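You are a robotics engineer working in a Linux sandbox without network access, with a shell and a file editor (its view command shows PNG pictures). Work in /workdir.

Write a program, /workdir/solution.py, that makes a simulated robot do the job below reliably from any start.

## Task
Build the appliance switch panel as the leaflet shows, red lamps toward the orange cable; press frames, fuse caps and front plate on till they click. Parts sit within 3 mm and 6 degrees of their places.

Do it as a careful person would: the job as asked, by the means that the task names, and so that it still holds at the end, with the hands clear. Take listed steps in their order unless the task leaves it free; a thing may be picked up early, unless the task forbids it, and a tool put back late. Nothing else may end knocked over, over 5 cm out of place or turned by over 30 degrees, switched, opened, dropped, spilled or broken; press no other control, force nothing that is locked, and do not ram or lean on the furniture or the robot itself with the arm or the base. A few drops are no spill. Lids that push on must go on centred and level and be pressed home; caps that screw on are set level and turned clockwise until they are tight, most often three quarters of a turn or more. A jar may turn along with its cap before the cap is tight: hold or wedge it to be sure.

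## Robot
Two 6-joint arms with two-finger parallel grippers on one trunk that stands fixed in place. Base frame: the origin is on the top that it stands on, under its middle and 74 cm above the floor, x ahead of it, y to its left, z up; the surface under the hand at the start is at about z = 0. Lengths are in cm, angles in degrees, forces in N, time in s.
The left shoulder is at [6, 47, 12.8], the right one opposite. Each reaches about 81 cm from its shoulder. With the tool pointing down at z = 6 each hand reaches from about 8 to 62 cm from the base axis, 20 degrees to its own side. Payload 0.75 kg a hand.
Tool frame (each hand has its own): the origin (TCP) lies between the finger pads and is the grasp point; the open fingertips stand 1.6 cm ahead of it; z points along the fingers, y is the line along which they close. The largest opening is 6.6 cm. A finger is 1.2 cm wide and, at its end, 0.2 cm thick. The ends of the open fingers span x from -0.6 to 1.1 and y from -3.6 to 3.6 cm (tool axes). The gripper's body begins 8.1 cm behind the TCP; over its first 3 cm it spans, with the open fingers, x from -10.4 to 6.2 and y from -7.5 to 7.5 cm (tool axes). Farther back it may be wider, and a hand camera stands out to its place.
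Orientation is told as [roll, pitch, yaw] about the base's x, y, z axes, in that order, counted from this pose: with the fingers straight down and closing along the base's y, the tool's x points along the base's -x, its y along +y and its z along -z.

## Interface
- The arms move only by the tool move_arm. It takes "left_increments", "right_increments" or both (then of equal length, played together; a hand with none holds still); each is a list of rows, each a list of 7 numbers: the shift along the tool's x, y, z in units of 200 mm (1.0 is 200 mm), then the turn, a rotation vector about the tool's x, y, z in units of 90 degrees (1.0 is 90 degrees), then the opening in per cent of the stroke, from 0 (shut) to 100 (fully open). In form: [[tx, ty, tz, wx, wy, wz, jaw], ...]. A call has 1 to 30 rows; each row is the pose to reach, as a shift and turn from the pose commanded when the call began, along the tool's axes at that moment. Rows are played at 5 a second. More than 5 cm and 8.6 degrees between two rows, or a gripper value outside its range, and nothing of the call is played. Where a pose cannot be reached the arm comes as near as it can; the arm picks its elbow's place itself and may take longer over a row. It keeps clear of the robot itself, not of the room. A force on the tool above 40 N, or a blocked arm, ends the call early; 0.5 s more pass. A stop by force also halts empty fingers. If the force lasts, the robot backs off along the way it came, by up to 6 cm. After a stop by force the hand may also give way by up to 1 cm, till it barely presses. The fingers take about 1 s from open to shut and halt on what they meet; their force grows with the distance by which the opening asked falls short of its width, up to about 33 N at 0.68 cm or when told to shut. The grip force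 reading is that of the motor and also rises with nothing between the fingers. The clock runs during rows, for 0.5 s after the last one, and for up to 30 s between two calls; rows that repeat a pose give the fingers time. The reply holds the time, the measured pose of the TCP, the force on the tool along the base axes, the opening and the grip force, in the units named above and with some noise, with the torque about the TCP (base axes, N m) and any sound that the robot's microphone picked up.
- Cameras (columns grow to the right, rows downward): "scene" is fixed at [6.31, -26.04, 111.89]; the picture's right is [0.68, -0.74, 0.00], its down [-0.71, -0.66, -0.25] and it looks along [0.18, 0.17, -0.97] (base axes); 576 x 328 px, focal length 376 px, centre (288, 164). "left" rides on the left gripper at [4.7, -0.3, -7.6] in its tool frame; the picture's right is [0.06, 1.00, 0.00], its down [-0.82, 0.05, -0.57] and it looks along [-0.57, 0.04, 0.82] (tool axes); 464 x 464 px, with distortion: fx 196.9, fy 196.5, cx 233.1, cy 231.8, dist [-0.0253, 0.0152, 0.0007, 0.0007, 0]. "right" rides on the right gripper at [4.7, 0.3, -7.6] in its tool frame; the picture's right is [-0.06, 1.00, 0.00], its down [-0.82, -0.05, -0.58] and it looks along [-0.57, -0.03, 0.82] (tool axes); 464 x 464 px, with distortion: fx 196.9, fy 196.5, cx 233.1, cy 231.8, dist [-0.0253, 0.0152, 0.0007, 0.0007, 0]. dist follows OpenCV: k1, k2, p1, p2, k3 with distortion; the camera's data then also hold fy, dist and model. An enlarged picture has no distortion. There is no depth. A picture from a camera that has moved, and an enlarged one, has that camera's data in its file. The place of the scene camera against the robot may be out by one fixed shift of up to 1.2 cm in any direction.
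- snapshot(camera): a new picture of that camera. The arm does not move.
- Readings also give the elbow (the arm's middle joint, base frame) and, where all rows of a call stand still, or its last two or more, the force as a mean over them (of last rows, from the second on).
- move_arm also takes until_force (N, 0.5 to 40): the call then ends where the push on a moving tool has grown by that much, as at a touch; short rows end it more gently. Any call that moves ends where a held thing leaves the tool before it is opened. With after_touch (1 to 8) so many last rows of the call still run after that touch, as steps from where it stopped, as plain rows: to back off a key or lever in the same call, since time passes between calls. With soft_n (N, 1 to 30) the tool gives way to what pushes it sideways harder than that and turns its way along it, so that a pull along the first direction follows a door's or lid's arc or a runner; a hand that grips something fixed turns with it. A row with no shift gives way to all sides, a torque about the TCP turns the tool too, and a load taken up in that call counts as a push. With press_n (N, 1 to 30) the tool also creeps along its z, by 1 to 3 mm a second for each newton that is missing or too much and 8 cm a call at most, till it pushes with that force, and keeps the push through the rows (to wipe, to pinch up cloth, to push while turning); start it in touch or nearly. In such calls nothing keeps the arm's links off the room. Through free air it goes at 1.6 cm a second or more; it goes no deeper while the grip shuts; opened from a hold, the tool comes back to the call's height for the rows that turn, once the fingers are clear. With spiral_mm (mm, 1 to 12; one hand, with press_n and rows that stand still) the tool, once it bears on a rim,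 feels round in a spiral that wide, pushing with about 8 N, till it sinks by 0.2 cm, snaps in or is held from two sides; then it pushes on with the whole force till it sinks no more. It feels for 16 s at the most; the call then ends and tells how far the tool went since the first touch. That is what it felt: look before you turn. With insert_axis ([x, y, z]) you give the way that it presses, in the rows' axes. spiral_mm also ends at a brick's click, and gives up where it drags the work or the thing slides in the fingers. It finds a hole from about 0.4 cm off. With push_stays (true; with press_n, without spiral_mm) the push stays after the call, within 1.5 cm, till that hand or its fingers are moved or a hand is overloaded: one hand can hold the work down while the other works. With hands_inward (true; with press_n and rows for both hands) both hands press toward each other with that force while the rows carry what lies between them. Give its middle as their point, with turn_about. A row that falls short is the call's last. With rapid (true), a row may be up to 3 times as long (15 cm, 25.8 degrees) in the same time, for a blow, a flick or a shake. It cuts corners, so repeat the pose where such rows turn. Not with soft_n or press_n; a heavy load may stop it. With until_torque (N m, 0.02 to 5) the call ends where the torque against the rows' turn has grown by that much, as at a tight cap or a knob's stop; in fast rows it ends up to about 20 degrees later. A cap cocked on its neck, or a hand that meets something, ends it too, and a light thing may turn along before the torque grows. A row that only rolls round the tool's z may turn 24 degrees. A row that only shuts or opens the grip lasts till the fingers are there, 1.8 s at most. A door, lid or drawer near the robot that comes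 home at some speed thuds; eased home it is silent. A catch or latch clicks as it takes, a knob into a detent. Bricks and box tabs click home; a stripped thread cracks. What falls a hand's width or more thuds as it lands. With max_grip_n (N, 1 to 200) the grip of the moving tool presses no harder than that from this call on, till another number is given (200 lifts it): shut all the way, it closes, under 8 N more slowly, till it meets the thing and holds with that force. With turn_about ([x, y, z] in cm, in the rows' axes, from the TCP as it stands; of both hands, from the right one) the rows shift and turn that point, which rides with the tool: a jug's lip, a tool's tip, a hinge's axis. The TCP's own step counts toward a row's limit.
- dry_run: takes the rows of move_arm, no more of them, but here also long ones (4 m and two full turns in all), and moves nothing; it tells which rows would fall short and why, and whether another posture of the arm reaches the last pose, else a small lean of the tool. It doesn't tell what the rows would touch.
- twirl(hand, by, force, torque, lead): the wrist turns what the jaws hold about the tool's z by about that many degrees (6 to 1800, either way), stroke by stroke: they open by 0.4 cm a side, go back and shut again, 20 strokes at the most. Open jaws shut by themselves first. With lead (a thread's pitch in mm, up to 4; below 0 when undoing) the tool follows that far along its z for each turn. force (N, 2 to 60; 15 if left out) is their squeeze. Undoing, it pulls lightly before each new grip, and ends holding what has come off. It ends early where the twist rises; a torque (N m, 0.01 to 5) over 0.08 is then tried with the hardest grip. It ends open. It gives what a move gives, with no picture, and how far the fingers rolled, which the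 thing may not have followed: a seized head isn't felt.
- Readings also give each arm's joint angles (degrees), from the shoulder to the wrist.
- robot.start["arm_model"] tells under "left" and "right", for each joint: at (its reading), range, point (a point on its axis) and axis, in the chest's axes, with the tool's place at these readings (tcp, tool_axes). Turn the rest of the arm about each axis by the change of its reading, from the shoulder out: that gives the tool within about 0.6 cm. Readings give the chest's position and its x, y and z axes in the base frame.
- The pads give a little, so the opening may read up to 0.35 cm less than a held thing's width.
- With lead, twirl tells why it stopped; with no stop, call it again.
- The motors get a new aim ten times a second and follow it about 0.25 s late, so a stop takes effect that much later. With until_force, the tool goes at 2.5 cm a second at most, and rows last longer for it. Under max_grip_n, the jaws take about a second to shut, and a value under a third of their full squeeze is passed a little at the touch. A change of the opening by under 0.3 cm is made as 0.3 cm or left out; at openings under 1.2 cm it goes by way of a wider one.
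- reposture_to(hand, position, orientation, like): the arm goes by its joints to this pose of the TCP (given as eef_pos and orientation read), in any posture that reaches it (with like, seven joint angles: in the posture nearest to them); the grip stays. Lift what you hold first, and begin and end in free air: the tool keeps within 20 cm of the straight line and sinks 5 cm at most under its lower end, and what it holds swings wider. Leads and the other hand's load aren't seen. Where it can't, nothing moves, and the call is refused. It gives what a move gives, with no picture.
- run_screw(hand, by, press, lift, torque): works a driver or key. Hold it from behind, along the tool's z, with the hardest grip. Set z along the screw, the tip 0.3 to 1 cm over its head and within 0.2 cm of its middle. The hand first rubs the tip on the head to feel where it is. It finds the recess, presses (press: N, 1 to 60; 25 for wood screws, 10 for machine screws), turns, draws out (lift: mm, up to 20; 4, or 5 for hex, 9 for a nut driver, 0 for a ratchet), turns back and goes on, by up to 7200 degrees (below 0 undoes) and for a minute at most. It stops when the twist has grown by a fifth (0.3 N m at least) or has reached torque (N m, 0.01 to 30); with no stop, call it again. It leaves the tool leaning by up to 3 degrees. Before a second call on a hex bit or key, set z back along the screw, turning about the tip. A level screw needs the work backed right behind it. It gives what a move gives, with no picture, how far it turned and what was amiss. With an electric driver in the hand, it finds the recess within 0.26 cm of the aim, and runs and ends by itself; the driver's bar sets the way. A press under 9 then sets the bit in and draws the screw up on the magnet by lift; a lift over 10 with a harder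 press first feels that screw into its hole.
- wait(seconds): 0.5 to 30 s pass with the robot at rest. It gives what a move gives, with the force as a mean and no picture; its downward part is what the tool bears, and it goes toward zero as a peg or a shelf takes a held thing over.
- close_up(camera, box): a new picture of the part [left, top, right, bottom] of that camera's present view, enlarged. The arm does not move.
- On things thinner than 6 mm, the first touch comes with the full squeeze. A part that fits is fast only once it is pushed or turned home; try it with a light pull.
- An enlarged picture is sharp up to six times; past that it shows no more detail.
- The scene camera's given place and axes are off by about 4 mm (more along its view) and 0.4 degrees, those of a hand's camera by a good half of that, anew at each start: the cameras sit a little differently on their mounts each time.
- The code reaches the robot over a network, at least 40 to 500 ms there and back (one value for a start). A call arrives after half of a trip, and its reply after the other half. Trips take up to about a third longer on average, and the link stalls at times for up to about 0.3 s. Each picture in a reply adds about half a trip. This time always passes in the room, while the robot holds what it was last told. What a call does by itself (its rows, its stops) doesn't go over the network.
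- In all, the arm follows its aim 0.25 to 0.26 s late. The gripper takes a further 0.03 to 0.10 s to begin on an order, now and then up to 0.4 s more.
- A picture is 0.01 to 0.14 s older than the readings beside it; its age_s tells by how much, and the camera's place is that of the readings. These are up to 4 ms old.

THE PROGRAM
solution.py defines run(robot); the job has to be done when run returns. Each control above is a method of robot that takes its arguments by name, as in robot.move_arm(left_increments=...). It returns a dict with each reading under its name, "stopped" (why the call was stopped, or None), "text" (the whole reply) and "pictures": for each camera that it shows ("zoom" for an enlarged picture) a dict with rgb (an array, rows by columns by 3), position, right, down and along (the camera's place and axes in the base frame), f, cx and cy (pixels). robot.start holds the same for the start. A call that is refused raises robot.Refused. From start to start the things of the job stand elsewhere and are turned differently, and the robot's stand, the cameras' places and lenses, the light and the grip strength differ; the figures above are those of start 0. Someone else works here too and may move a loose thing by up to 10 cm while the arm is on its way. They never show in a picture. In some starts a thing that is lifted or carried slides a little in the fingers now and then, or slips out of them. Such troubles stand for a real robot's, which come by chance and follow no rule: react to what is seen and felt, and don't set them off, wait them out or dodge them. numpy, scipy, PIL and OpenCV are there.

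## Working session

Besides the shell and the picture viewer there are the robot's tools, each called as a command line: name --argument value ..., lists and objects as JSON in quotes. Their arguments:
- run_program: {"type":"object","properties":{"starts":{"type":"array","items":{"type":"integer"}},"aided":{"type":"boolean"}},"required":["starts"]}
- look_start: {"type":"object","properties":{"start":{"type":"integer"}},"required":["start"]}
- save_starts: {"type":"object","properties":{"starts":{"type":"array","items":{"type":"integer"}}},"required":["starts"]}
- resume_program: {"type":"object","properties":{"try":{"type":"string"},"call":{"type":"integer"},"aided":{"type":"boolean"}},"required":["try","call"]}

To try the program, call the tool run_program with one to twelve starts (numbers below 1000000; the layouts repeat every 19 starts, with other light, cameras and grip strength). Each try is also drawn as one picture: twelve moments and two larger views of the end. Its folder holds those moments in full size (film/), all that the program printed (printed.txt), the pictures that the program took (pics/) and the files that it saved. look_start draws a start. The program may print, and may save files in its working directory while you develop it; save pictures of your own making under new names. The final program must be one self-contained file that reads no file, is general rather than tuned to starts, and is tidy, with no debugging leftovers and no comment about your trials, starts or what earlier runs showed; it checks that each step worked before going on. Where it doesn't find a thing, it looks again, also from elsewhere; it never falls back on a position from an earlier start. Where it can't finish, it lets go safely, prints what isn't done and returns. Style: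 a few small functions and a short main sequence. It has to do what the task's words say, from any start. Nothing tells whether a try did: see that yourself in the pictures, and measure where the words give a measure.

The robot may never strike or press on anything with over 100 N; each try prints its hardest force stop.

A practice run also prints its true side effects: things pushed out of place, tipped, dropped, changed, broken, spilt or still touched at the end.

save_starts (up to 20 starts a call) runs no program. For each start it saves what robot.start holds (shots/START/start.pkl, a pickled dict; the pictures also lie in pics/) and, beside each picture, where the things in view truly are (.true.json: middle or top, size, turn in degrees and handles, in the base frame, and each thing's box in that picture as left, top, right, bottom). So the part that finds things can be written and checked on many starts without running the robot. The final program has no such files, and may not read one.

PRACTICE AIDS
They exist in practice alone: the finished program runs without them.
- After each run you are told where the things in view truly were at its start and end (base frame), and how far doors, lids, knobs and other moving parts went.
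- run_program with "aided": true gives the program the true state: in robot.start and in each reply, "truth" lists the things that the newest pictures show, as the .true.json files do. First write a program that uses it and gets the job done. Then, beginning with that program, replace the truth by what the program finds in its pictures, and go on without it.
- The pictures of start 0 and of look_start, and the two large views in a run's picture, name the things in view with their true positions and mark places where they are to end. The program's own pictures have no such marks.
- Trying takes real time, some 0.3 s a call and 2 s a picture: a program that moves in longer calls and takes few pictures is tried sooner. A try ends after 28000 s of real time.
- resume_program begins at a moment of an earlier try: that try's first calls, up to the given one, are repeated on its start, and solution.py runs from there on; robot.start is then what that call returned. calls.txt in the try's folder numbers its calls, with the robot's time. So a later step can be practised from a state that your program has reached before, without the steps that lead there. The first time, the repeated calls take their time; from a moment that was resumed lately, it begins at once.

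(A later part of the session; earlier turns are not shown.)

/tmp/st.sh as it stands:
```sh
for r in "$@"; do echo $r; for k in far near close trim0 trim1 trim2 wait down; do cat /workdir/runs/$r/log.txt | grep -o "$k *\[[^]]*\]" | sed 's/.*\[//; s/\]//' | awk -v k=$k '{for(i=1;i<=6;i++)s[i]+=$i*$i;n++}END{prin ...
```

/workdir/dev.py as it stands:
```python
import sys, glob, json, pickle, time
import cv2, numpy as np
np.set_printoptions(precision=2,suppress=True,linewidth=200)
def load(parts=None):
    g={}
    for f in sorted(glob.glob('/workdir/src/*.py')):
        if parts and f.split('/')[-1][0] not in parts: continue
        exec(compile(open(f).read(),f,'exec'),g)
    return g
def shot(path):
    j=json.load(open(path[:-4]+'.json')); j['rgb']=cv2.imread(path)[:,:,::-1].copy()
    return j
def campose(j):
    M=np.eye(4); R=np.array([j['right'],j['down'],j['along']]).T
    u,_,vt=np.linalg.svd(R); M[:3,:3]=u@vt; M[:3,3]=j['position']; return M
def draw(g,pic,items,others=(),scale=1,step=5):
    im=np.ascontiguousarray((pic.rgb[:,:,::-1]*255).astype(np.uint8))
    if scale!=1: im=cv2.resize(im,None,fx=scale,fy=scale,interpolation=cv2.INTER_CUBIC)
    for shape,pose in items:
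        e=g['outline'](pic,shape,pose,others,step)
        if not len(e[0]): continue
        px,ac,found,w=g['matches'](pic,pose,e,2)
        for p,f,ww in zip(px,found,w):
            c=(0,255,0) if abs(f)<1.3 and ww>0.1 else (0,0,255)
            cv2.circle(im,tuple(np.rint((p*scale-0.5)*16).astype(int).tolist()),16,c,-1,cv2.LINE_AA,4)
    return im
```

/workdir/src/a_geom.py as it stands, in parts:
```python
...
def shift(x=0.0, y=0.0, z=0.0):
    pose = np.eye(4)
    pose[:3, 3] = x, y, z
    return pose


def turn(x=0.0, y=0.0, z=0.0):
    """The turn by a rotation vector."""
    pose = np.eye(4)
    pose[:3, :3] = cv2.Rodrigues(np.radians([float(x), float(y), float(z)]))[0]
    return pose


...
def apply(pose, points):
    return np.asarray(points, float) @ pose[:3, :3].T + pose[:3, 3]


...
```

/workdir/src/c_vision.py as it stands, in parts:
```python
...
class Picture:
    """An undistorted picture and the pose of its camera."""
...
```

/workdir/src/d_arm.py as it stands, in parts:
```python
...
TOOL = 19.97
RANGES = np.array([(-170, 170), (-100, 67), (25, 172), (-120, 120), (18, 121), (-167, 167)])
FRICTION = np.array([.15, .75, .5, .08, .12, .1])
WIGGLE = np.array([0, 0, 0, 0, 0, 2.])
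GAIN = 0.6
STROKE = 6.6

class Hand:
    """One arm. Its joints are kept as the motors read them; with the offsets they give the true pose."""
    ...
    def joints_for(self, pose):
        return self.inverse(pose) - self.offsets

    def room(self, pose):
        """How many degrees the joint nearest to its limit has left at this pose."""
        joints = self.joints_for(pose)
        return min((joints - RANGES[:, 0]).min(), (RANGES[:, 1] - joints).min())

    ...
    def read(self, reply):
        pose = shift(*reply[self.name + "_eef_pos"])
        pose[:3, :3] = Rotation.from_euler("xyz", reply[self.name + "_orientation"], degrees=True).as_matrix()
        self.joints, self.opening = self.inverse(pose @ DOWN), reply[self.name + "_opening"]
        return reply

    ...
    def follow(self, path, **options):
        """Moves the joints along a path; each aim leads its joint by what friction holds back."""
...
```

run_program --starts '[2,7]'

```text
start 2: the program ran to its end; ended at 258 s after 156 calls; force stops 0; side effects: none; picture: runs/013_start2/film.png
truly, at the start (base frame, cm): fridge switch module middle [16.4, 15.3, 1.9], turned 75.0 degrees; fuse module middle [37.1, -22.0, 3.3], turned 102.0 degrees; cartridge fuse middle [23.0, -15.1, 2.5], turned -90.0 degrees; fuse module middle [45.9, -21.7, 3.3], turned 72.0 degrees; cartridge fuse middle [23.0, -22.3, 2.5], turned -90.0 degrees; washer switch module middle [26.9, 36.7, 3.1], turned -77.0 degrees; fuse module middle [30.6, -39.3, 3.3], turned 77.0 degrees; cartridge fuse middle [23.0, -18.7, 2.5], turned -90.0 degrees; hob switch module middle [27.5, 22.8, 3.1], turned -77.0 degrees; fuse module middle [34.7, -32.3, 3.3], turned -171.0 degrees; cartridge fuse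 middle [23.0, -25.9, 2.5], turned -90.0 degrees; grid frame middle [45.5, 22.0, 2.3], turned -90.0 degrees; grid frame middle [36.7, 22.0, 2.3], turned -90.0 degrees; fuse cap middle [27.7, -14.0, 2.1], turned -90.0 degrees; fuse cap middle [27.7, -19.2, 2.1], turned -90.0 degrees; fuse cap middle [27.7, -24.4, 2.1], turned -90.0 degrees
truly, at the end (base frame, cm): fridge switch module middle [16.4, 15.3, 1.9], turned 75.0 degrees; fuse module middle [37.1, -22.0, 3.3], turned 102.0 degrees; cartridge fuse middle [23.0, -15.1, 2.5], turned -90.0 degrees; hood switch module middle [14.8, 33.7, 1.2], turned -147.0 degrees; fuse module middle [45.9, -21.7, 3.3], turned 72.0 degrees; cartridge fuse middle [23.0, -22.3, 2.5], turned -90.0 degrees; washer switch module middle [26.9, 36.7, 3.1], turned -77.0 degrees; fuse module middle [30.6, -39.3, 3.3], turned 77.0 degrees; cartridge fuse middle [23.0, -18.7, 2.5], turned -90.0 degrees; hob switch module middle [27.5, 22.8, 3.1], turned -77.0 degrees; fuse module middle [34.7, -32.3, 3.3], turned -171.0 degrees; cartridge fuse middle [23.0, -25.9, 2.5], turned -90.0 degrees; grid frame middle [45.5, 22.0, 2.3], turned -90.0 degrees; grid frame middle [36.7, 22.0, 2.3], turned -90.0 degrees; fuse cap middle [27.7, -14.0, 2.1], turned -90.0 degrees; fuse cap middle [27.7, -19.2, 2.1], turned -90.0 degrees

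start 7: the program ran to its end; ended at 250 s after 156 calls; force stops 0; side effects: none; picture: runs/013_start7/film.png
truly, at the start (base frame, cm): fridge switch module middle [13.3, 6.5, 1.9], turned 13.0 degrees; fuse module middle [32.3, -35.7, 3.3], turned -103.0 degrees; cartridge fuse middle [23.0, -15.1, 2.5], turned -90.0 degrees; hood switch module middle [15.3, 20.1, 1.9], turned -98.0 degrees; fuse module middle [35.2, -15.5, 3.3], turned 142.0 degrees; cartridge fuse middle [23.0, -22.3, 2.5], turned -90.0 degrees; washer switch module middle [22.0, 17.9, 3.1], turned -65.0 degrees; fuse module middle [34.3, -25.2, 3.3], turned -92.0 degrees; cartridge fuse middle [23.0, -18.7, 2.5], turned -90.0 degrees; hob switch module middle [21.3, 28.8, 3.1], turned -122.0 degrees; fuse module middle [33.9, -30.8, 3.3], turned -95.0 degrees; cartridge fuse middle [23.0, -25.9, 2.5], turned -90.0 degrees; grid frame middle [45.5, 22.0, 2.3], turned -90.0 degrees; grid frame middle [36.7, 22.0, 2.3], turned -90.0 degrees; fuse cap middle [27.7, -14.0, 2.1], turned -90.0 degrees; fuse cap middle [27.7, -19.2, 2.1], turned -90.0 degrees
truly, at the end (base frame, cm): fridge switch module middle [13.3, 6.5, 1.9], turned 13.0 degrees; fuse module middle [32.3, -35.7, 3.3], turned -103.0 degrees; cartridge fuse middle [23.0, -15.1, 2.5], turned -90.0 degrees; hood switch module middle [15.3, 20.1, 1.9], turned -98.0 degrees; fuse module middle [35.2, -15.5, 3.3], turned 142.0 degrees; cartridge fuse middle [23.0, -22.3, 2.5], turned -90.0 degrees; washer switch module middle [22.0, 17.9, 3.1], turned -65.0 degrees; fuse module middle [34.3, -25.2, 3.3], turned -92.0 degrees; cartridge fuse middle [23.0, -18.7, 2.5], turned -90.0 degrees; hob switch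 module middle [21.3, 28.8, 3.1], turned -122.0 degrees; fuse module middle [33.9, -30.8, 3.3], turned -95.0 degrees; cartridge fuse middle [23.0, -25.9, 2.5], turned -90.0 degrees; grid frame middle [45.5, 22.0, 2.3], turned -90.0 degrees; grid frame middle [36.7, 22.0, 2.3], turned -90.0 degrees; fuse cap middle [27.7, -14.0, 2.1], turned -90.0 degrees; fuse cap middle [27.7, -19.2, 2.1], turned -90.0 degrees
```

```bash
cd /workdir; bash /tmp/st.sh 013_start2 013_start7;  sed -n 17,40p runs/013_start2/log.txt | sed 's/  */ /g; s/\[ /[/g'
```

```text
013_start2
far 1.75 1.71 2.41 0.34 0.15 0.22
near 1.14 1.40 2.92 0.29 0.21 0.29
close 1.00 0.87 1.54 0.23 0.10 0.19
trim0 0.73 0.68 1.70 0.32 0.23 0.18
trim1 0.36 0.46 1.09 0.25 0.33 0.20
trim2 0.43 0.50 0.54 0.28 0.32 0.23
wait 0.09 0.10 0.23 0.05 0.05 0.02
down 0.57 0.53 1.44 0.79 0.62 0.25
013_start7
far 1.00 1.42 2.70 0.34 0.17 0.18
near 0.82 0.97 2.80 0.36 0.21 0.15
close 0.55 0.54 1.18 0.17 0.17 0.15
trim0 0.77 0.60 1.42 0.21 0.28 0.14
trim1 0.50 0.63 0.84 0.22 0.21 0.13
trim2 0.50 0.50 0.62 0.28 0.24 0.13
wait 0.19 0.19 0.28 0.06 0.06 0.03
down 0.45 0.44 1.34 0.80 0.58 0.14
left far [-2.96 1.01 -3.53 0.48 0.26 -0.15] [-63.06 34.16 61.48 -15.46 58.11 32.08]
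 near [-0.14 -0.3 -0.67 0.27 0.17 0.1 ] [-0.04 0.32 -0.53 0.11 0.48 -0.31]
 close [0.91 1.15 -3.15 0.18 -0.09 0.15] [0.06 -0.02 0.57 0.14 -0.45 0.01]
 trim0 [0.23 -0.43 1.43 -0.32 -0. 0. ] want [0. 0. 0. -0.42 -0.16 0.27] got [0. -0.06 0.03 -0.45 -0.31 0.32]
 trim1 [0.36 0.18 1.05 -0.13 0.17 0.1 ] want [0. 0. 0. 0.02 0.13 -0.04] got [0.05 0.05 -0.37 0.05 0.54 -0.23]
 trim2 [0.53 -0.08 0.73 -0.22 -0. 0. ] want [0. 0. 0. -0.12 0. 0.14] got [-0.02 -0.06 0. 0.06 -0.09 0.11]
 wait [0. 0.1 0.1 0. 0. 0. ]
 down [0.29 -0.44 -2.45 0.57 0.96 0.36] want [0. 1.05 0. -0.15 -0.03 0.07] got [0.08 1.28 0.1 -0.42 -0.28 -0.18] bias [0.12 -0.52 -0.36 -0.34 -0.02 0.03]
left far [-0.97 2.17 3.66 -0.47 0.09 -0.05] [-56.93 22.05 81.28 -19.44 53.18 -138.45]
 near [-0.12 -1.08 2.69 0.02 -0.26 -0.45] [-0.09 0.08 -0.66 0.19 0.53 0.18]
 close [0.56 0.42 0.16 -0.17 0. -0.1 ] [0.15 -0.08 0.16 -0.28 -0.13 0.4 ]
 trim0 [0.68 -0.38 -0.33 -0.38 0.26 0.35] want [0. 0. 0. -0.22 0. -0.04] got [0.01 0.06 0.05 -0.2 -0.25 -0.37]
 trim1 [0.28 0.27 -0.93 -0.27 0.26 0.05] want [0. 0. 0. -0.06 0.19 0.37] got [0.04 0.01 0.13 -0.11 0.06 0.4 ]
 trim2 [-0.31 0.17 -0.1 -0.28 0.44 0.05] want [0. 0. 0. -0.12 -0.01 0.12] got [-0. 0.02 -0.02 -0.14 0.09 -0.01]
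 wait [0.06 0.15 -0.33 0.1 -0.09 0.05]
 down [1.36 -0.98 0.93 0.22 0.44 0.26] want [0. 1.01 0. -0.04 -0.19 0.25] got [-0.02 0.97 -0.01 0.1 -0.6 0.01] bias [-0.05 -0.28 -0.19 -0.13 0.12 -0.12]
left far [1.85 -0.08 1.54 -0.23 0.19 0.36] [-49.24 24.44 73.35 -7.99 73.39 -137.54]
 near [-2.6 -0.18 -0.54 0.27 0.19 -0.54] [-0.22 0.03 0.02 -0.01 0.33 0.28]
 close [-0.92 0.2 -1.21 0.07 0.1 0.18] [-0.07 -0.05 0.3 0.01 -0.17 -0.23]
 trim0 [-0.32 0.1 -1.3 0.07 -0. -0.2 ] want [0. 0. 0. 0.14 -0.19 0.19] got [0.04 0.12 0.05 0. -0.18 0.45]
 trim1 [-0.07 0.1 -0.5 0.07 0. 0.1 ] want [0. 0. 0. 0.04 -0.07 -0.2 ] got [-0. 0.01 0.08 0.04 -0.13 -0.29]
 trim2 [0.15 -0.1 -0.2 0.07 -0.1 -0.08] want [0. 0. 0. -0. -0.03 0.11] got [-0.02 0.04 -0.02 0.05 -0.06 0.17]
 wait [0.1 0.1 -0.3 0. 0. -0. ]
 down [0.21 -0.07 1.22 0.47 0.39 0.22] want [0. 0.84 0. -0.05 -0.04 -0.06] got [0.02 0.66 0.08 -0.08 -0.15 -0.25] bias [0.03 -0.12 -0.22 0.09 0.06 -0.22]
```

```bash
cd /workdir; python3 - <<'E'
s=open('/workdir/src/d_arm.py').read()
s=s.replace("WIGGLE = np.array([0, 0, 0, 0, 0, 2.])","WIGGLE = np.array([0, -.4, 0, 0, 0, 0])")
s+='''
    def viewpoint(self, point, distance, yaw=0.0, lean=0.0):
        """A pose from which the camera has a point clear of the fingers, leaning over as far as the reach needs."""
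        x, y, _ = np.subtract(point, self.shoulder)
        for lean in np.arange(lean, 60, 4):
            tool = turn(*np.array([y, -x, 0]) * lean / np.hypot(x, y)) @ turn(z=yaw) @ DOWN @ turn(y=5)
            pose = shift(*point) @ tool @ turn(y=-5) @ shift(z=-distance) @ turn(y=5) @ shift(*-self.mount[:3, 3])
            if self.room(pose) > 0:
                return pose

    def look(self, point, radius):
        """An enlarged picture of what lies within a radius of a point."""
        x, y, z = apply(inv(self.pose @ self.mount), point)
        half = np.clip(FOCAL * radius * norm([x, y, z]) / z ** 2, 39, 230)
        middle = np.clip(CENTRE + FOCAL * np.array([x, y]) / z, half, 464 - half)
        box = np.rint(np.r_[middle - half, middle + half]).astype(int).tolist()
        reply = self.read(self.robot.close_up(camera=self.name, box=box))
        return Picture(reply["pictures"]["zoom"], self.pose @ self.mount)
'''
s=s.replace("STROKE = 6.6","STROKE, FOCAL, CENTRE = 6.6, 197, 232")
open('/workdir/src/d_arm.py','w').write(s)
E
cat > solution.py <<'E'
import sys; sys.path.insert(0,'/workdir')
import os; os.environ['OMP_NUM_THREADS']='1'
from dev import *
g=load('abcd'); globals().update(g); cv2.setNumThreads(1)
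YB=[-9,1,1,1,6,6,6,1,1,1,-9,-9,1,1,1,6,1,-9,-9]
def run(robot):
    st=int(os.path.basename(os.getcwd()).split('start')[1].split('_')[0]); yb=YB[st%19]
    log=[]
    H={n:Hand(robot,n) for n in('left','right')}
    def park(h): h.follow([h.joints_for(shift(28,42*h.side,25)@DOWN)])
    def snap(h,tag,P,X,r):
        h.follow([h.joints_for(P)]); p=h.look(X,r)
        log.append(dict(tag=tag,hand=h.name,joints=h.joints,opening=h.opening,rgb=(p.rgb*255+.5).astype(np.uint8),f=p.f,cx=p.centre[0],cy=p.centre[1],X=X))
    for h in H.values(): park(h)
    for h in H.values():
        for x,y in((41,38),(19,38),(19,13),(41,13)):
            X=(x,y*h.side,2); snap(h,'tile',h.viewpoint(X,36),X,13.5)
        X=apply(h.pose,[0,0,0]); snap(h,'fingers',h.pose,X,5.5)
        X=(33.5,yb,6.6)
        for yaw,lean in((0,0),(-90,20),(0,30),(90,10)):
            snap(h,'box',h.viewpoint(X,25,yaw,lean),X,10.5)
        if h.name=='right' :
            P=shift(36,yb*.5-6,24)@turn(y=-48)@DOWN
            snap(h,'leaflet',P,(62.5,yb,13.3),20)
        park(h)
    pickle.dump((robot.start['chest position'],robot.start.get('truth'),log),open('log.pkl','wb'))
E
python3 - <<'E'
import sys; sys.path.insert(0,'/workdir')
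from dev import *
g=load('abcd'); globals().update(g)
class R: start=pickle.load(open('/workdir/shots/2/start.pkl','rb'))
for n in('left','right'):
    h=Hand(R,n)
    for x,y in((41,38),(19,38),(19,13),(41,13)):
        P=h.viewpoint((x,y*h.side,2),36); print(P[:3,3],h.joints_for(P))
    for yb in(-9,6):
        for yaw,lean in((0,0),(-90,20),(0,30),(90,10)):
            P=h.viewpoint((33.5,yb,6.6),25,yaw,lean); print(yb,P[:3,3],h.joints_for(P))
        print(h.room(shift(36,yb*.5-6,24)@turn(y=-48)@DOWN))
E
```

```text
[45.02 38.3  30.02] [-12.06  14.33  57.13  -1.14 113.43 -12.47]
[23.02 38.3  30.02] [-24.9  -27.08 102.25  -2.23 109.36 -25.56]
[23.02 13.3  30.02] [-60.9    7.16  67.16  -4.59 108.06 -62.24]
[42.2  16.04 30.12] [-38.93  28.23  34.79  -4.2  112.85 -40.46]
-9 [34.91 -3.39 23.11] [-58.02  40.35  29.58  -6.25  92.78 -58.48]
-9 [30.61 -6.52 23.67] [-66.34  41.99  25.67   3.03  92.93  23.87]
-9 [33.68 -0.88 22.09] [-57.26  20.72  67.41  -8.32  64.92 -54.34]
-9 [31.92 -2.38 22.71] [ -61.29   34.28   40.58   -2.84   90.75 -151.49]
-13.690067525979787
6 [36.86  7.29 23.72] [-50.47  32.98  39.69  -4.43 106.49 -51.62]
6 [30.44  6.99 23.79] [-60.24  10.91  75.52   3.98  77.98  28.97]
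6 [32.63 13.59 22.33] [-47.74  -3.79  99.67  -9.38  58.05 -43.51]
6 [31.58 12.43 22.75] [ -51.71    4.25   86.08   -3.98   75.8  -140.96]
21.58418422713845
[ 45.02 -38.3   30.02] [ 12.04  14.32  57.14   1.13 113.43  12.44]
[ 23.02 -38.3   30.02] [ 24.85 -27.1  102.26   2.23 109.36  25.51]
[ 23.02 -13.3   30.02] [ 60.89   7.13  67.21   4.59 108.05  62.22]
[ 42.2  -16.03  30.12] [ 38.91  28.18  34.88   4.2  112.81  40.43]
-9 [37.52 -9.3  23.62] [ 48.57  33.86  38.37   4.01 111.03  49.91]
-9 [ 29.91 -17.57  21.42] [ 48.08 -11.08 108.26   6.24  59.31 135.49]
-9 [ 32.36 -16.42  22.4 ] [ 45.27  -8.12 104.25   9.46  58.    41.01]
-9 [32.04 -7.42 23.96] [ 58.06  19.67  61.17  -3.34  93.42 -32.05]
49.66035358647474
6 [35.33  1.48 23.4 ] [56.79 41.42 26.2   5.86 99.15 57.77]
6 [30.62 -2.99 21.33] [ 59.33  12.27  80.29   4.08  63.21 147.86]
6 [33.5  -2.04 22.13] [55.66 15.15 75.65  8.6  62.42 52.31]
6 [30.74  4.12 23.77] [ 65.27  35.07  37.69  -3.11  89.81 -24.76]
45.55881544260353
```

```bash
cd /workdir; sed -i 's/(25, 172)/(36, 172)/' src/d_arm.py
```

```text
(no output)
```

run_program --starts '[0,1,2,3,4,5,6,7,8,9]' --aided true

```text
start 0: the program crashed; ended at 8 s after 4 calls; force stops 0; side effects: none; picture: runs/014_start0/film.png
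truly, at the start (base frame, cm): fridge switch module middle [24.0, 22.5, 3.1], turned -33.0 degrees; fuse module middle [34.3, -24.0, 3.3], turned -86.0 degrees; cartridge fuse middle [23.0, -25.1, 2.5], turned -90.0 degrees; hood switch module middle [28.0, 5.9, 3.1], turned -122.0 degrees; fuse module middle [31.2, -49.8, 3.3], turned -121.0 degrees; cartridge fuse middle [23.0, -32.3, 2.5], turned -90.0 degrees; washer switch module middle [14.9, -5.2, 1.9], turned 76.0 degrees; fuse module middle [34.5, -29.1, 3.3], turned -72.0 degrees; cartridge fuse middle [23.0, -28.7, 2.5], turned -90.0 degrees; hob switch module middle [21.6, 33.1, 3.1], turned 55.0 degrees; fuse module middle [47.5, -32.2, 3.3], turned 90.0 degrees; cartridge fuse middle [23.0, -35.9, 2.5], turned -90.0 degrees; grid frame middle [45.5, 12.0, 2.3], turned -90.0 degrees; grid frame middle [36.7, 12.0, 2.3], turned -90.0 degrees; fuse cap middle [27.7, -24.0, 2.1], turned -90.0 degrees; fuse cap middle [27.7, -29.2, 2.1], turned -90.0 degrees
truly, at the end (base frame, cm): fridge switch module middle [24.0, 22.5, 3.1], turned -33.0 degrees; fuse module middle [34.3, -24.0, 3.3], turned -86.0 degrees; cartridge fuse middle [23.0, -25.1, 2.5], turned -90.0 degrees; hood switch module middle [28.0, 5.9, 3.1], turned -122.0 degrees; fuse module middle [31.2, -49.8, 3.3], turned -121.0 degrees; cartridge fuse middle [23.0, -32.3, 2.5], turned -90.0 degrees; washer switch module middle [14.9, -5.2, 1.9], turned 76.0 degrees; fuse module middle [34.5, -29.1, 3.3], turned -72.0 degrees; cartridge fuse middle [23.0, -28.7, 2.5], turned -90.0 degrees; hob switch module middle [21.6, 33.1, 3.1], turned 55.0 degrees; fuse module middle [47.5, -32.2, 3.3], turned 90.0 degrees; cartridge fuse middle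 [23.0, -35.9, 2.5], turned -90.0 degrees; grid frame middle [45.5, 12.0, 2.3], turned -90.0 degrees; grid frame middle [36.7, 12.0, 2.3], turned -90.0 degrees; fuse cap middle [27.7, -24.0, 2.1], turned -90.0 degrees; fuse cap middle [27.7, -29.2, 2.1], turned -90.0 degrees
Traceback (most recent call last):
  File "solution.py", line 17, in run
    X=(x,y*h.side,2); snap(h,'tile',h.viewpoint(X,36),X,13.5)
                      ~~~~^^^^^^^^^^^^^^^^^^^^^^^^^^^^^^^^^^^
  File "solution.py", line 12, in snap
    h.follow([h.joints_for(P)]); p=h.look(X,r)
                                   ~~~~~~^^^^^
  File "/workdir/src/d_arm.py", line 128, in look
    reply = self.read(self.robot.close_up(camera=self.name, box=box))
  File "/workdir/src/d_arm.py", line 57, in read
    pose = shift(*reply[self.name + "_eef_pos"])
                  ~~~~~^^^^^^^^^^^^^^^^^^^^^^^^
KeyError: 'left_eef_pos'

start 1: the program crashed; ended at 8 s after 4 calls; force stops 0; side effects: none; picture: runs/014_start1/film.png
truly, at the start (base frame, cm): fridge switch module middle [14.1, -5.8, 1.9], turned 131.0 degrees; fuse module middle [34.3, -14.0, 3.3], turned -86.0 degrees; cartridge fuse middle [23.0, -15.1, 2.5], turned -90.0 degrees; hood switch module middle [24.8, 28.1, 3.1], turned -105.0 degrees; fuse module middle [33.6, -25.5, 3.3], turned -49.0 degrees; washer switch module middle [22.9, 17.2, 3.1], turned -27.0 degrees; fuse module middle [44.0, -22.5, 3.3], turned 93.0 degrees; fuse module middle [33.5, -36.6, 3.3], turned -65.0 degrees; grid frame middle [45.5, 22.0, 2.3], turned -90.0 degrees; grid frame middle [36.7, 22.0, 2.3], turned -90.0 degrees; fuse cap middle [27.7, -14.0, 2.1], turned -90.0 degrees; fuse cap middle [27.7, -19.2, 2.1], turned -90.0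 degrees; fuse cap middle [27.7, -24.4, 2.1], turned -90.0 degrees; fuse cap middle [27.7, -29.6, 2.1], turned -90.0 degrees; front plate middle [45.5, -32.5, 3.9], turned -90.0 degrees; switch box middle [34.5, 1.0, 4.3], turned -90.0 degrees
truly, at the end (base frame, cm): fridge switch module middle [14.1, -5.8, 1.9], turned 131.0 degrees; fuse module middle [34.3, -14.0, 3.3], turned -86.0 degrees; cartridge fuse middle [23.0, -15.1, 2.5], turned -90.0 degrees; hood switch module middle [24.8, 28.1, 3.1], turned -105.0 degrees; fuse module middle [33.6, -25.5, 3.3], turned -49.0 degrees; cartridge fuse middle [23.0, -22.3, 2.5], turned -90.0 degrees; washer switch module middle [22.9, 17.2, 3.1], turned -27.0 degrees; fuse module middle [44.0, -22.5, 3.3], turned 93.0 degrees; cartridge fuse middle [23.0, -18.7, 2.5], turned -90.0 degrees; hob switch module middle [29.4, 41.9, 3.1], turned 30.0 degrees; fuse module middle [33.5, -36.6, 3.3], turned -65.0 degrees; cartridge fuse middle [23.0, -25.9, 2.5], turned -90.0 degrees; grid frame middle [45.5, 22.0, 2.3], turned -90.0 degrees; grid frame middle [36.7, 22.0, 2.3], turned -90.0 degrees; fuse cap middle [27.7, -14.0, 2.1], turned -90.0 degrees; fuse cap middle [27.7, -19.2, 2.1], turned -90.0 degrees
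Traceback (most recent call last):
  File "solution.py", line 17, in run
    X=(x,y*h.side,2); snap(h,'tile',h.viewpoint(X,36),X,13.5)
                      ~~~~^^^^^^^^^^^^^^^^^^^^^^^^^^^^^^^^^^^
  File "solution.py", line 12, in snap
    h.follow([h.joints_for(P)]); p=h.look(X,r)
                                   ~~~~~~^^^^^
  File "/workdir/src/d_arm.py", line 128, in look
    reply = self.read(self.robot.close_up(camera=self.name, box=box))
  File "/workdir/src/d_arm.py", line 57, in read
    pose = shift(*reply[self.name + "_eef_pos"])
                  ~~~~~^^^^^^^^^^^^^^^^^^^^^^^^
KeyError: 'left_eef_pos'

start 2: the program crashed; ended at 8 s after 4 calls; force stops 0; side effects: none; picture: runs/014_start2/film.png
truly, at the start (base frame, cm): fridge switch module middle [16.4, 15.3, 1.9], turned 75.0 degrees; fuse module middle [37.1, -22.0, 3.3], turned 102.0 degrees; cartridge fuse middle [23.0, -15.1, 2.5], turned -90.0 degrees; fuse module middle [45.9, -21.7, 3.3], turned 72.0 degrees; cartridge fuse middle [23.0, -22.3, 2.5], turned -90.0 degrees; washer switch module middle [26.9, 36.7, 3.1], turned -77.0 degrees; fuse module middle [30.6, -39.3, 3.3], turned 77.0 degrees; cartridge fuse middle [23.0, -18.7, 2.5], turned -90.0 degrees; hob switch module middle [27.5, 22.8, 3.1], turned -77.0 degrees; fuse module middle [34.7, -32.3, 3.3], turned -171.0 degrees; cartridge fuse middle [23.0, -25.9, 2.5], turned -90.0 degrees; grid frame middle [45.5, 22.0, 2.3], turned -90.0 degrees; grid frame middle [36.7, 22.0, 2.3], turned -90.0 degrees; fuse cap middle [27.7, -14.0, 2.1], turned -90.0 degrees; fuse cap middle [27.7, -19.2, 2.1], turned -90.0 degrees; fuse cap middle [27.7, -24.4, 2.1], turned -90.0 degrees
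truly, at the end (base frame, cm): fridge switch module middle [16.4, 15.3, 1.9], turned 75.0 degrees; fuse module middle [37.1, -22.0, 3.3], turned 102.0 degrees; cartridge fuse middle [23.0, -15.1, 2.5], turned -90.0 degrees; hood switch module middle [14.8, 33.7, 1.2], turned -147.0 degrees; fuse module middle [45.9, -21.7, 3.3], turned 72.0 degrees; cartridge fuse middle [23.0, -22.3, 2.5], turned -90.0 degrees; washer switch module middle [26.9, 36.7, 3.1], turned -77.0 degrees; fuse module middle [30.6, -39.3, 3.3], turned 77.0 degrees; cartridge fuse middle [23.0, -18.7, 2.5], turned -90.0 degrees; hob switch module middle [27.5, 22.8, 3.1], turned -77.0 degrees; fuse module middle [34.7, -32.3, 3.3], turned -171.0 degrees; cartridge fuse middle [23.0, -25.9, 2.5], turned -90.0 degrees; grid frame middle [45.5, 22.0, 2.3], turned -90.0 degrees; grid frame middle [36.7, 22.0, 2.3], turned -90.0 degrees; fuse cap middle [27.7, -14.0, 2.1], turned -90.0 degrees; fuse cap middle [27.7, -19.2, 2.1], turned -90.0 degrees
Traceback (most recent call last):
  File "solution.py", line 17, in run
    X=(x,y*h.side,2); snap(h,'tile',h.viewpoint(X,36),X,13.5)
                      ~~~~^^^^^^^^^^^^^^^^^^^^^^^^^^^^^^^^^^^
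  File "solution.py", line 12, in snap
    h.follow([h.joints_for(P)]); p=h.look(X,r)
                                   ~~~~~~^^^^^
  File "/workdir/src/d_arm.py", line 128, in look
    reply = self.read(self.robot.close_up(camera=self.name, box=box))
  File "/workdir/src/d_arm.py", line 57, in read
    pose = shift(*reply[self.name + "_eef_pos"])
                  ~~~~~^^^^^^^^^^^^^^^^^^^^^^^^
KeyError: 'left_eef_pos'

start 3: the program crashed; ended at 8 s after 4 calls; force stops 0; side effects: none; picture: runs/014_start3/film.png
truly, at the start (base frame, cm): fridge switch module middle [20.2, 12.9, 3.1], turned 158.0 degrees; fuse module middle [34.3, -14.0, 3.3], turned -86.0 degrees; cartridge fuse middle [23.0, -15.1, 2.5], turned -90.0 degrees; hood switch module middle [20.5, 28.4, 3.1], turned 91.0 degrees; fuse module middle [36.2, -19.6, 3.3], turned -113.0 degrees; cartridge fuse middle [23.0, -22.3, 2.5], turned -90.0 degrees; washer switch module middle [13.7, 6.0, 1.9], turned -71.0 degrees; fuse module middle [31.1, -40.3, 3.3], turned 50.0 degrees; cartridge fuse middle [23.0, -18.7, 2.5], turned -90.0 degrees; hob switch module middle [24.7, 19.0, 3.1], turned 82.0 degrees; fuse module middle [32.3, -30.2, 3.3], turned 15.0 degrees; cartridge fuse middle [23.0, -25.9, 2.5], turned -90.0 degrees; grid frame middle [45.5, 22.0, 2.3], turned -90.0 degrees; grid frame middle [36.7, 22.0, 2.3], turned -90.0 degrees; fuse cap middle [27.7, -14.0, 2.1], turned -90.0 degrees; fuse cap middle [27.7, -19.2, 2.1], turned -90.0 degrees
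truly, at the end (base frame, cm): fridge switch module middle [20.2, 12.9, 3.1], turned 158.0 degrees; fuse module middle [34.3, -14.0, 3.3], turned -86.0 degrees; cartridge fuse middle [23.0, -15.1, 2.5], turned -90.0 degrees; hood switch module middle [20.5, 28.4, 3.1], turned 91.0 degrees; fuse module middle [36.2, -19.6, 3.3], turned -113.0 degrees; cartridge fuse middle [23.0, -22.3, 2.5], turned -90.0 degrees; washer switch module middle [13.7, 6.0, 1.9], turned -71.0 degrees; fuse module middle [31.1, -40.3, 3.3], turned 50.0 degrees; cartridge fuse middle [23.0, -18.7, 2.5], turned -90.0 degrees; hob switch module middle [24.7, 19.0, 3.1], turned 82.0 degrees; fuse module middle [32.3, -30.2, 3.3], turned 15.0 degrees; cartridge fuse middle [23.0, -25.9, 2.5], turned -90.0 degrees; grid frame middle [45.5, 22.0, 2.3], turned -90.0 degrees; grid frame middle [36.7, 22.0, 2.3], turned -90.0 degrees; fuse cap middle [27.7, -14.0, 2.1], turned -90.0 degrees; fuse cap middle [27.7, -19.2, 2.1], turned -90.0 degrees
Traceback (most recent call last):
  File "solution.py", line 17, in run
    X=(x,y*h.side,2); snap(h,'tile',h.viewpoint(X,36),X,13.5)
                      ~~~~^^^^^^^^^^^^^^^^^^^^^^^^^^^^^^^^^^^
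  File "solution.py", line 12, in snap
    h.follow([h.joints_for(P)]); p=h.look(X,r)
                                   ~~~~~~^^^^^
  File "/workdir/src/d_arm.py", line 128, in look
    reply = self.read(self.robot.close_up(camera=self.name, box=box))
  File "/workdir/src/d_arm.py", line 57, in read
    pose = shift(*reply[self.name + "_eef_pos"])
                  ~~~~~^^^^^^^^^^^^^^^^^^^^^^^^
KeyError: 'left_eef_pos'

start 4: the program crashed; ended at 8 s after 4 calls; force stops 0; side effects: none; picture: runs/014_start4/film.png
truly, at the start (base frame, cm): fridge switch module middle [17.2, 25.3, 2.4], turned -63.0 degrees; fuse module middle [34.3, -9.0, 3.3], turned -86.0 degrees; cartridge fuse middle [23.0, -10.1, 2.5], turned -90.0 degrees; hood switch module middle [15.5, 11.8, 1.2], turned -156.0 degrees; fuse module middle [35.7, -14.8, 3.3], turned -116.0 degrees; cartridge fuse middle [23.0, -17.3, 2.5], turned -90.0 degrees; washer switch module middle [16.3, -6.5, 1.9], turned -62.0 degrees; fuse module middle [32.2, -24.0, 3.3], turned 170.0 degrees; cartridge fuse middle [23.0, -13.7, 2.5], turned -90.0 degrees; hob switch module middle [20.1, 33.7, 3.1], turned -86.0 degrees; fuse module middle [32.5, -34.4, 3.3], turned 145.0 degrees; cartridge fuse middle [23.0, -20.9, 2.5], turned -90.0 degrees; grid frame middle [45.5, 27.0, 2.3], turned -90.0 degrees; grid frame middle [36.7, 27.0, 2.3], turned -90.0 degrees; fuse cap middle [27.7, -9.0, 2.1], turned -90.0 degrees; fuse cap middle [27.7, -14.2, 2.1], turned -90.0 degrees
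truly, at the end (base frame, cm): fridge switch module middle [17.2, 25.3, 2.4], turned -63.0 degrees; fuse module middle [34.3, -9.0, 3.3], turned -86.0 degrees; cartridge fuse middle [23.0, -10.1, 2.5], turned -90.0 degrees; hood switch module middle [15.5, 11.8, 1.2], turned -156.0 degrees; fuse module middle [35.7, -14.8, 3.3], turned -116.0 degrees; cartridge fuse middle [23.0, -17.3, 2.5], turned -90.0 degrees; washer switch module middle [16.3, -6.5, 1.9], turned -62.0 degrees; fuse module middle [32.2, -24.0, 3.3], turned 170.0 degrees; cartridge fuse middle [23.0, -13.7, 2.5], turned -90.0 degrees; hob switch module middle [20.1, 33.7, 3.1], turned -86.0 degrees; fuse module middle [32.5, -34.4, 3.3], turned 145.0 degrees; cartridge fuse middle [23.0, -20.9, 2.5], turned -90.0 degrees; grid frame middle [45.5, 27.0, 2.3], turned -90.0 degrees; grid frame middle [36.7, 27.0, 2.3], turned -90.0 degrees; fuse cap middle [27.7, -9.0, 2.1], turned -90.0 degrees; fuse cap middle [27.7, -14.2, 2.1], turned -90.0 degrees
Traceback (most recent call last):
  File "solution.py", line 17, in run
    X=(x,y*h.side,2); snap(h,'tile',h.viewpoint(X,36),X,13.5)
                      ~~~~^^^^^^^^^^^^^^^^^^^^^^^^^^^^^^^^^^^
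  File "solution.py", line 12, in snap
    h.follow([h.joints_for(P)]); p=h.look(X,r)
                                   ~~~~~~^^^^^
  File "/workdir/src/d_arm.py", line 128, in look
    reply = self.read(self.robot.close_up(camera=self.name, box=box))
  File "/workdir/src/d_arm.py", line 57, in read
    pose = shift(*reply[self.name + "_eef_pos"])
                  ~~~~~^^^^^^^^^^^^^^^^^^^^^^^^
KeyError: 'left_eef_pos'

start 5: the program crashed; ended at 8 s after 4 calls; force stops 0; side effects: none; picture: runs/014_start5/film.png
truly, at the start (base frame, cm): fridge switch module middle [16.0, 13.1, 1.9], turned -25.0 degrees; fuse module middle [34.3, -9.0, 3.3], turned -86.0 degrees; cartridge fuse middle [23.0, -10.1, 2.5], turned -90.0 degrees; hood switch module middle [15.5, 25.3, 1.9], turned -58.0 degrees; fuse module middle [33.9, -14.6, 3.3], turned -89.0 degrees; cartridge fuse middle [23.0, -17.3, 2.5], turned -90.0 degrees; washer switch module middle [20.8, 16.6, 3.1], turned 178.0 degrees; fuse module middle [34.3, -20.2, 3.3], turned -92.0 degrees; cartridge fuse middle [23.0, -13.7, 2.5], turned -90.0 degrees; hob switch module middle [23.1, 31.4, 3.1], turned -1.0 degrees; fuse module middle [32.1, -29.7, 3.3], turned -2.0 degrees; cartridge fuse middle [23.0, -20.9, 2.5], turned -90.0 degrees; grid frame middle [45.5, 27.0, 2.3], turned -90.0 degrees; grid frame middle [36.7, 27.0, 2.3], turned -90.0 degrees; fuse cap middle [27.0, -7.3, 2.1], turned -127.0 degrees; fuse cap middle [27.7, -14.2, 2.1], turned -90.0 degrees
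truly, at the end (base frame, cm): fridge switch module middle [16.0, 13.1, 1.9], turned -25.0 degrees; fuse module middle [34.3, -9.0, 3.3], turned -86.0 degrees; hood switch module middle [15.5, 25.3, 1.9], turned -58.0 degrees; fuse module middle [33.9, -14.6, 3.3], turned -89.0 degrees; cartridge fuse middle [23.0, -17.3, 2.5], turned -90.0 degrees; washer switch module middle [20.8, 16.6, 3.1], turned 178.0 degrees; fuse module middle [34.3, -20.2, 3.3], turned -92.0 degrees; hob switch module middle [23.1, 31.4, 3.1], turned -1.0 degrees; fuse module middle [32.1, -29.7, 3.3], turned -2.0 degrees; cartridge fuse middle [23.0, -20.9, 2.5], turned -90.0 degrees; grid frame middle [45.5, 27.0, 2.3], turned -90.0 degrees; grid frame middle [36.7, 27.0, 2.3], turned -90.0 degrees; fuse cap middle [27.0, -7.3, 2.1], turned -127.0 degrees; fuse cap middle [27.7, -14.2, 2.1], turned -90.0 degrees; fuse cap middle [27.7, -19.4, 2.1], turned -90.0 degrees; fuse cap middle [27.7, -24.6, 2.1], turned -90.0 degrees
Traceback (most recent call last):
  File "solution.py", line 17, in run
    X=(x,y*h.side,2); snap(h,'tile',h.viewpoint(X,36),X,13.5)
                      ~~~~^^^^^^^^^^^^^^^^^^^^^^^^^^^^^^^^^^^
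  File "solution.py", line 12, in snap
    h.follow([h.joints_for(P)]); p=h.look(X,r)
                                   ~~~~~~^^^^^
  File "/workdir/src/d_arm.py", line 128, in look
    reply = self.read(self.robot.close_up(camera=self.name, box=box))
  File "/workdir/src/d_arm.py", line 57, in read
    pose = shift(*reply[self.name + "_eef_pos"])
                  ~~~~~^^^^^^^^^^^^^^^^^^^^^^^^
KeyError: 'left_eef_pos'

start 6: the program crashed; ended at 9 s after 4 calls; force stops 0; side effects: none; picture: runs/014_start6/film.png
truly, at the start (base frame, cm): fridge switch module middle [15.0, 14.2, 1.9], turned 4.0 degrees; fuse module middle [34.3, -9.0, 3.3], turned -86.0 degrees; cartridge fuse middle [23.0, -10.1, 2.5], turned -90.0 degrees; hood switch module middle [26.8, 42.8, 3.1], turned -141.0 degrees; fuse module middle [33.9, -14.6, 3.3], turned -89.0 degrees; cartridge fuse middle [23.0, -17.3, 2.5], turned -90.0 degrees; washer switch module middle [17.4, 26.5, 2.4], turned 106.0 degrees; fuse module middle [34.3, -20.2, 3.3], turned -92.0 degrees; cartridge fuse middle [23.0, -13.7, 2.5], turned -90.0 degrees; hob switch module middle [15.7, 7.9, 1.2], turned 150.0 degrees; fuse module middle [33.5, -29.8, 3.3], turned 62.0 degrees; cartridge fuse middle [23.0, -20.9, 2.5], turned -90.0 degrees; grid frame middle [45.5, 27.0, 2.3], turned -90.0 degrees; grid frame middle [36.7, 27.0, 2.3], turned -90.0 degrees; fuse cap middle [27.7, -9.0, 2.1], turned -90.0 degrees; fuse cap middle [27.7, -14.2, 2.1], turned -90.0 degrees
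truly, at the end (base frame, cm): fridge switch module middle [15.0, 14.2, 1.9], turned 4.0 degrees; fuse module middle [34.3, -9.0, 3.3], turned -86.0 degrees; hood switch module middle [26.8, 42.8, 3.1], turned -141.0 degrees; fuse module middle [33.9, -14.6, 3.3], turned -89.0 degrees; cartridge fuse middle [23.0, -17.3, 2.5], turned -90.0 degrees; washer switch module middle [17.4, 26.5, 2.4], turned 106.0 degrees; fuse module middle [34.3, -20.2, 3.3], turned -92.0 degrees; hob switch module middle [15.7, 7.9, 1.2], turned 150.0 degrees; fuse module middle [33.5, -29.8, 3.3], turned 62.0 degrees; cartridge fuse middle [23.0, -20.9, 2.5], turned -90.0 degrees; grid frame middle [45.5, 27.0, 2.3], turned -90.0 degrees; grid frame middle [36.7, 27.0, 2.3], turned -90.0 degrees; fuse cap middle [27.7, -9.0, 2.1], turned -90.0 degrees; fuse cap middle [27.7, -14.2, 2.1], turned -90.0 degrees; fuse cap middle [27.7, -19.4, 2.1], turned -90.0 degrees; fuse cap middle [27.7, -24.6, 2.1], turned -90.0 degrees
Traceback (most recent call last):
  File "solution.py", line 17, in run
    X=(x,y*h.side,2); snap(h,'tile',h.viewpoint(X,36),X,13.5)
                      ~~~~^^^^^^^^^^^^^^^^^^^^^^^^^^^^^^^^^^^
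  File "solution.py", line 12, in snap
    h.follow([h.joints_for(P)]); p=h.look(X,r)
                                   ~~~~~~^^^^^
  File "/workdir/src/d_arm.py", line 128, in look
    reply = self.read(self.robot.close_up(camera=self.name, box=box))
  File "/workdir/src/d_arm.py", line 57, in read
    pose = shift(*reply[self.name + "_eef_pos"])
                  ~~~~~^^^^^^^^^^^^^^^^^^^^^^^^
KeyError: 'left_eef_pos'

start 7: the program crashed; ended at 7 s after 4 calls; force stops 0; side effects: none; picture: runs/014_start7/film.png
truly, at the start (base frame, cm): fridge switch module middle [13.3, 6.5, 1.9], turned 13.0 degrees; fuse module middle [32.3, -35.7, 3.3], turned -103.0 degrees; cartridge fuse middle [23.0, -15.1, 2.5], turned -90.0 degrees; hood switch module middle [15.3, 20.1, 1.9], turned -98.0 degrees; fuse module middle [35.2, -15.5, 3.3], turned 142.0 degrees; cartridge fuse middle [23.0, -22.3, 2.5], turned -90.0 degrees; washer switch module middle [22.0, 17.9, 3.1], turned -65.0 degrees; fuse module middle [34.3, -25.2, 3.3], turned -92.0 degrees; cartridge fuse middle [23.0, -18.7, 2.5], turned -90.0 degrees; hob switch module middle [21.3, 28.8, 3.1], turned -122.0 degrees; fuse module middle [33.9, -30.8, 3.3], turned -95.0 degrees; cartridge fuse middle [23.0, -25.9, 2.5], turned -90.0 degrees; grid frame middle [45.5, 22.0, 2.3], turned -90.0 degrees; grid frame middle [36.7, 22.0, 2.3], turned -90.0 degrees; fuse cap middle [27.7, -14.0, 2.1], turned -90.0 degrees; fuse cap middle [27.7, -19.2, 2.1], turned -90.0 degrees
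truly, at the end (base frame, cm): fridge switch module middle [13.3, 6.5, 1.9], turned 13.0 degrees; fuse module middle [32.3, -35.7, 3.3], turned -103.0 degrees; cartridge fuse middle [23.0, -15.1, 2.5], turned -90.0 degrees; hood switch module middle [15.3, 20.1, 1.9], turned -98.0 degrees; fuse module middle [35.2, -15.5, 3.3], turned 142.0 degrees; cartridge fuse middle [23.0, -22.3, 2.5], turned -90.0 degrees; washer switch module middle [22.0, 17.9, 3.1], turned -65.0 degrees; fuse module middle [34.3, -25.2, 3.3], turned -92.0 degrees; cartridge fuse middle [23.0, -18.7, 2.5], turned -90.0 degrees; hob switch module middle [21.3, 28.8, 3.1], turned -122.0 degrees; fuse module middle [33.9, -30.8, 3.3], turned -95.0 degrees; cartridge fuse middle [23.0, -25.9, 2.5], turned -90.0 degrees; grid frame middle [45.5, 22.0, 2.3], turned -90.0 degrees; grid frame middle [36.7, 22.0, 2.3], turned -90.0 degrees; fuse cap middle [27.7, -14.0, 2.1], turned -90.0 degrees; fuse cap middle [27.7, -19.2, 2.1], turned -90.0 degrees
Traceback (most recent call last):
  File "solution.py", line 17, in run
    X=(x,y*h.side,2); snap(h,'tile',h.viewpoint(X,36),X,13.5)
                      ~~~~^^^^^^^^^^^^^^^^^^^^^^^^^^^^^^^^^^^
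  File "solution.py", line 12, in snap
    h.follow([h.joints_for(P)]); p=h.look(X,r)
                                   ~~~~~~^^^^^
  File "/workdir/src/d_arm.py", line 128, in look
    reply = self.read(self.robot.close_up(camera=self.name, box=box))
  File "/workdir/src/d_arm.py", line 57, in read
    pose = shift(*reply[self.name + "_eef_pos"])
                  ~~~~~^^^^^^^^^^^^^^^^^^^^^^^^
KeyError: 'left_eef_pos'

start 8: the program crashed; ended at 7 s after 4 calls; force stops 0; side effects: none; picture: runs/014_start8/film.png
truly, at the start (base frame, cm): fridge switch module middle [26.6, 30.4, 3.1], turned -80.0 degrees; fuse module middle [33.5, -18.5, 3.3], turned -149.0 degrees; cartridge fuse middle [23.0, -15.1, 2.5], turned -90.0 degrees; hood switch module middle [19.9, 11.5, 3.1], turned -60.0 degrees; fuse module middle [31.2, -36.6, 3.3], turned 115.0 degrees; washer switch module middle [16.5, 26.9, 1.2], turned 167.0 degrees; fuse module middle [34.3, -25.2, 3.3], turned -92.0 degrees; cartridge fuse middle [23.0, -18.7, 2.5], turned -90.0 degrees; hob switch module middle [19.7, 1.0, 3.1], turned 58.0 degrees; fuse module middle [33.9, -30.8, 3.3], turned -95.0 degrees; grid frame middle [45.5, 22.0, 2.3], turned -90.0 degrees; grid frame middle [36.7, 22.0, 2.3], turned -90.0 degrees; fuse cap middle [27.7, -14.0, 2.1], turned -90.0 degrees; fuse cap middle [27.7, -19.2, 2.1], turned -90.0 degrees; fuse cap middle [27.7, -24.4, 2.1], turned -90.0 degrees; fuse cap middle [27.7, -29.6, 2.1], turned -90.0 degrees
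truly, at the end (base frame, cm): fridge switch module middle [26.6, 30.4, 3.1], turned -80.0 degrees; fuse module middle [33.5, -18.5, 3.3], turned -149.0 degrees; cartridge fuse middle [23.0, -15.1, 2.5], turned -90.0 degrees; hood switch module middle [19.9, 11.5, 3.1], turned -60.0 degrees; fuse module middle [31.2, -36.6, 3.3], turned 115.0 degrees; cartridge fuse middle [23.0, -22.3, 2.5], turned -90.0 degrees; washer switch module middle [16.5, 26.9, 1.2], turned 167.0 degrees; fuse module middle [34.3, -25.2, 3.3], turned -92.0 degrees; cartridge fuse middle [23.0, -18.7, 2.5], turned -90.0 degrees; hob switch module middle [19.7, 1.0, 3.1], turned 58.0 degrees; fuse module middle [33.9, -30.8, 3.3], turned -95.0 degrees; cartridge fuse middle [23.0, -25.9, 2.5], turned -90.0 degrees; grid frame middle [45.5, 22.0, 2.3], turned -90.0 degrees; grid frame middle [36.7, 22.0, 2.3], turned -90.0 degrees; fuse cap middle [27.7, -14.0, 2.1], turned -90.0 degrees; fuse cap middle [27.7, -19.2, 2.1], turned -90.0 degrees
Traceback (most recent call last):
  File "solution.py", line 17, in run
    X=(x,y*h.side,2); snap(h,'tile',h.viewpoint(X,36),X,13.5)
                      ~~~~^^^^^^^^^^^^^^^^^^^^^^^^^^^^^^^^^^^
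  File "solution.py", line 12, in snap
    h.follow([h.joints_for(P)]); p=h.look(X,r)
                                   ~~~~~~^^^^^
  File "/workdir/src/d_arm.py", line 128, in look
    reply = self.read(self.robot.close_up(camera=self.name, box=box))
  File "/workdir/src/d_arm.py", line 57, in read
    pose = shift(*reply[self.name + "_eef_pos"])
                  ~~~~~^^^^^^^^^^^^^^^^^^^^^^^^
KeyError: 'left_eef_pos'

start 9: the program crashed; ended at 8 s after 4 calls; force stops 0; side effects: none; picture: runs/014_start9/film.png
truly, at the start (base frame, cm): fridge switch module middle [17.3, -3.1, 1.9], turned 14.0 degrees; fuse module middle [34.3, -14.0, 3.3], turned -86.0 degrees; hood switch module middle [23.7, 18.0, 3.1], turned -81.0 degrees; fuse module middle [33.9, -19.6, 3.3], turned -89.0 degrees; washer switch module middle [13.5, 16.8, 1.9], turned -19.0 degrees; fuse module middle [33.4, -25.6, 3.3], turned 113.0 degrees; hob switch module middle [22.2, 22.4, 3.1], turned 93.0 degrees; fuse module middle [31.1, -32.5, 3.3], turned 0.0 degrees; cartridge fuse middle [23.0, -25.9, 2.5], turned -90.0 degrees; grid frame middle [45.5, 22.0, 2.3], turned -90.0 degrees; grid frame middle [36.7, 22.0, 2.3], turned -90.0 degrees; fuse cap middle [27.7, -14.0, 2.1], turned -90.0 degrees; fuse cap middle [27.7, -19.2, 2.1], turned -90.0 degrees; fuse cap middle [27.7, -24.4, 2.1], turned -90.0 degrees; fuse cap middle [27.7, -29.6, 2.1], turned -90.0 degrees; front plate middle [45.5, -32.5, 3.9], turned -90.0 degrees
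truly, at the end (base frame, cm): fridge switch module middle [17.3, -3.1, 1.9], turned 14.0 degrees; fuse module middle [34.3, -14.0, 3.3], turned -86.0 degrees; cartridge fuse middle [23.0, -15.1, 2.5], turned -90.0 degrees; hood switch module middle [23.7, 18.0, 3.1], turned -81.0 degrees; fuse module middle [33.9, -19.6, 3.3], turned -89.0 degrees; cartridge fuse middle [23.0, -22.3, 2.5], turned -90.0 degrees; washer switch module middle [13.5, 16.8, 1.9], turned -19.0 degrees; fuse module middle [33.4, -25.6, 3.3], turned 113.0 degrees; cartridge fuse middle [23.0, -18.7, 2.5], turned -90.0 degrees; hob switch module middle [22.2, 22.4, 3.1], turned 93.0 degrees; fuse module middle [31.1, -32.5, 3.3], turned 0.0 degrees; cartridge fuse middle [23.0, -25.9, 2.5], turned -90.0 degrees; grid frame middle [45.5, 22.0, 2.3], turned -90.0 degrees; grid frame middle [36.7, 22.0, 2.3], turned -90.0 degrees; fuse cap middle [27.7, -14.0, 2.1], turned -90.0 degrees; fuse cap middle [27.7, -19.2, 2.1], turned -90.0 degrees
Traceback (most recent call last):
  File "solution.py", line 17, in run
    X=(x,y*h.side,2); snap(h,'tile',h.viewpoint(X,36),X,13.5)
                      ~~~~^^^^^^^^^^^^^^^^^^^^^^^^^^^^^^^^^^^
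  File "solution.py", line 12, in snap
    h.follow([h.joints_for(P)]); p=h.look(X,r)
                                   ~~~~~~^^^^^
  File "/workdir/src/d_arm.py", line 128, in look
    reply = self.read(self.robot.close_up(camera=self.name, box=box))
  File "/workdir/src/d_arm.py", line 57, in read
    pose = shift(*reply[self.name + "_eef_pos"])
                  ~~~~~^^^^^^^^^^^^^^^^^^^^^^^^
KeyError: 'left_eef_pos'
```

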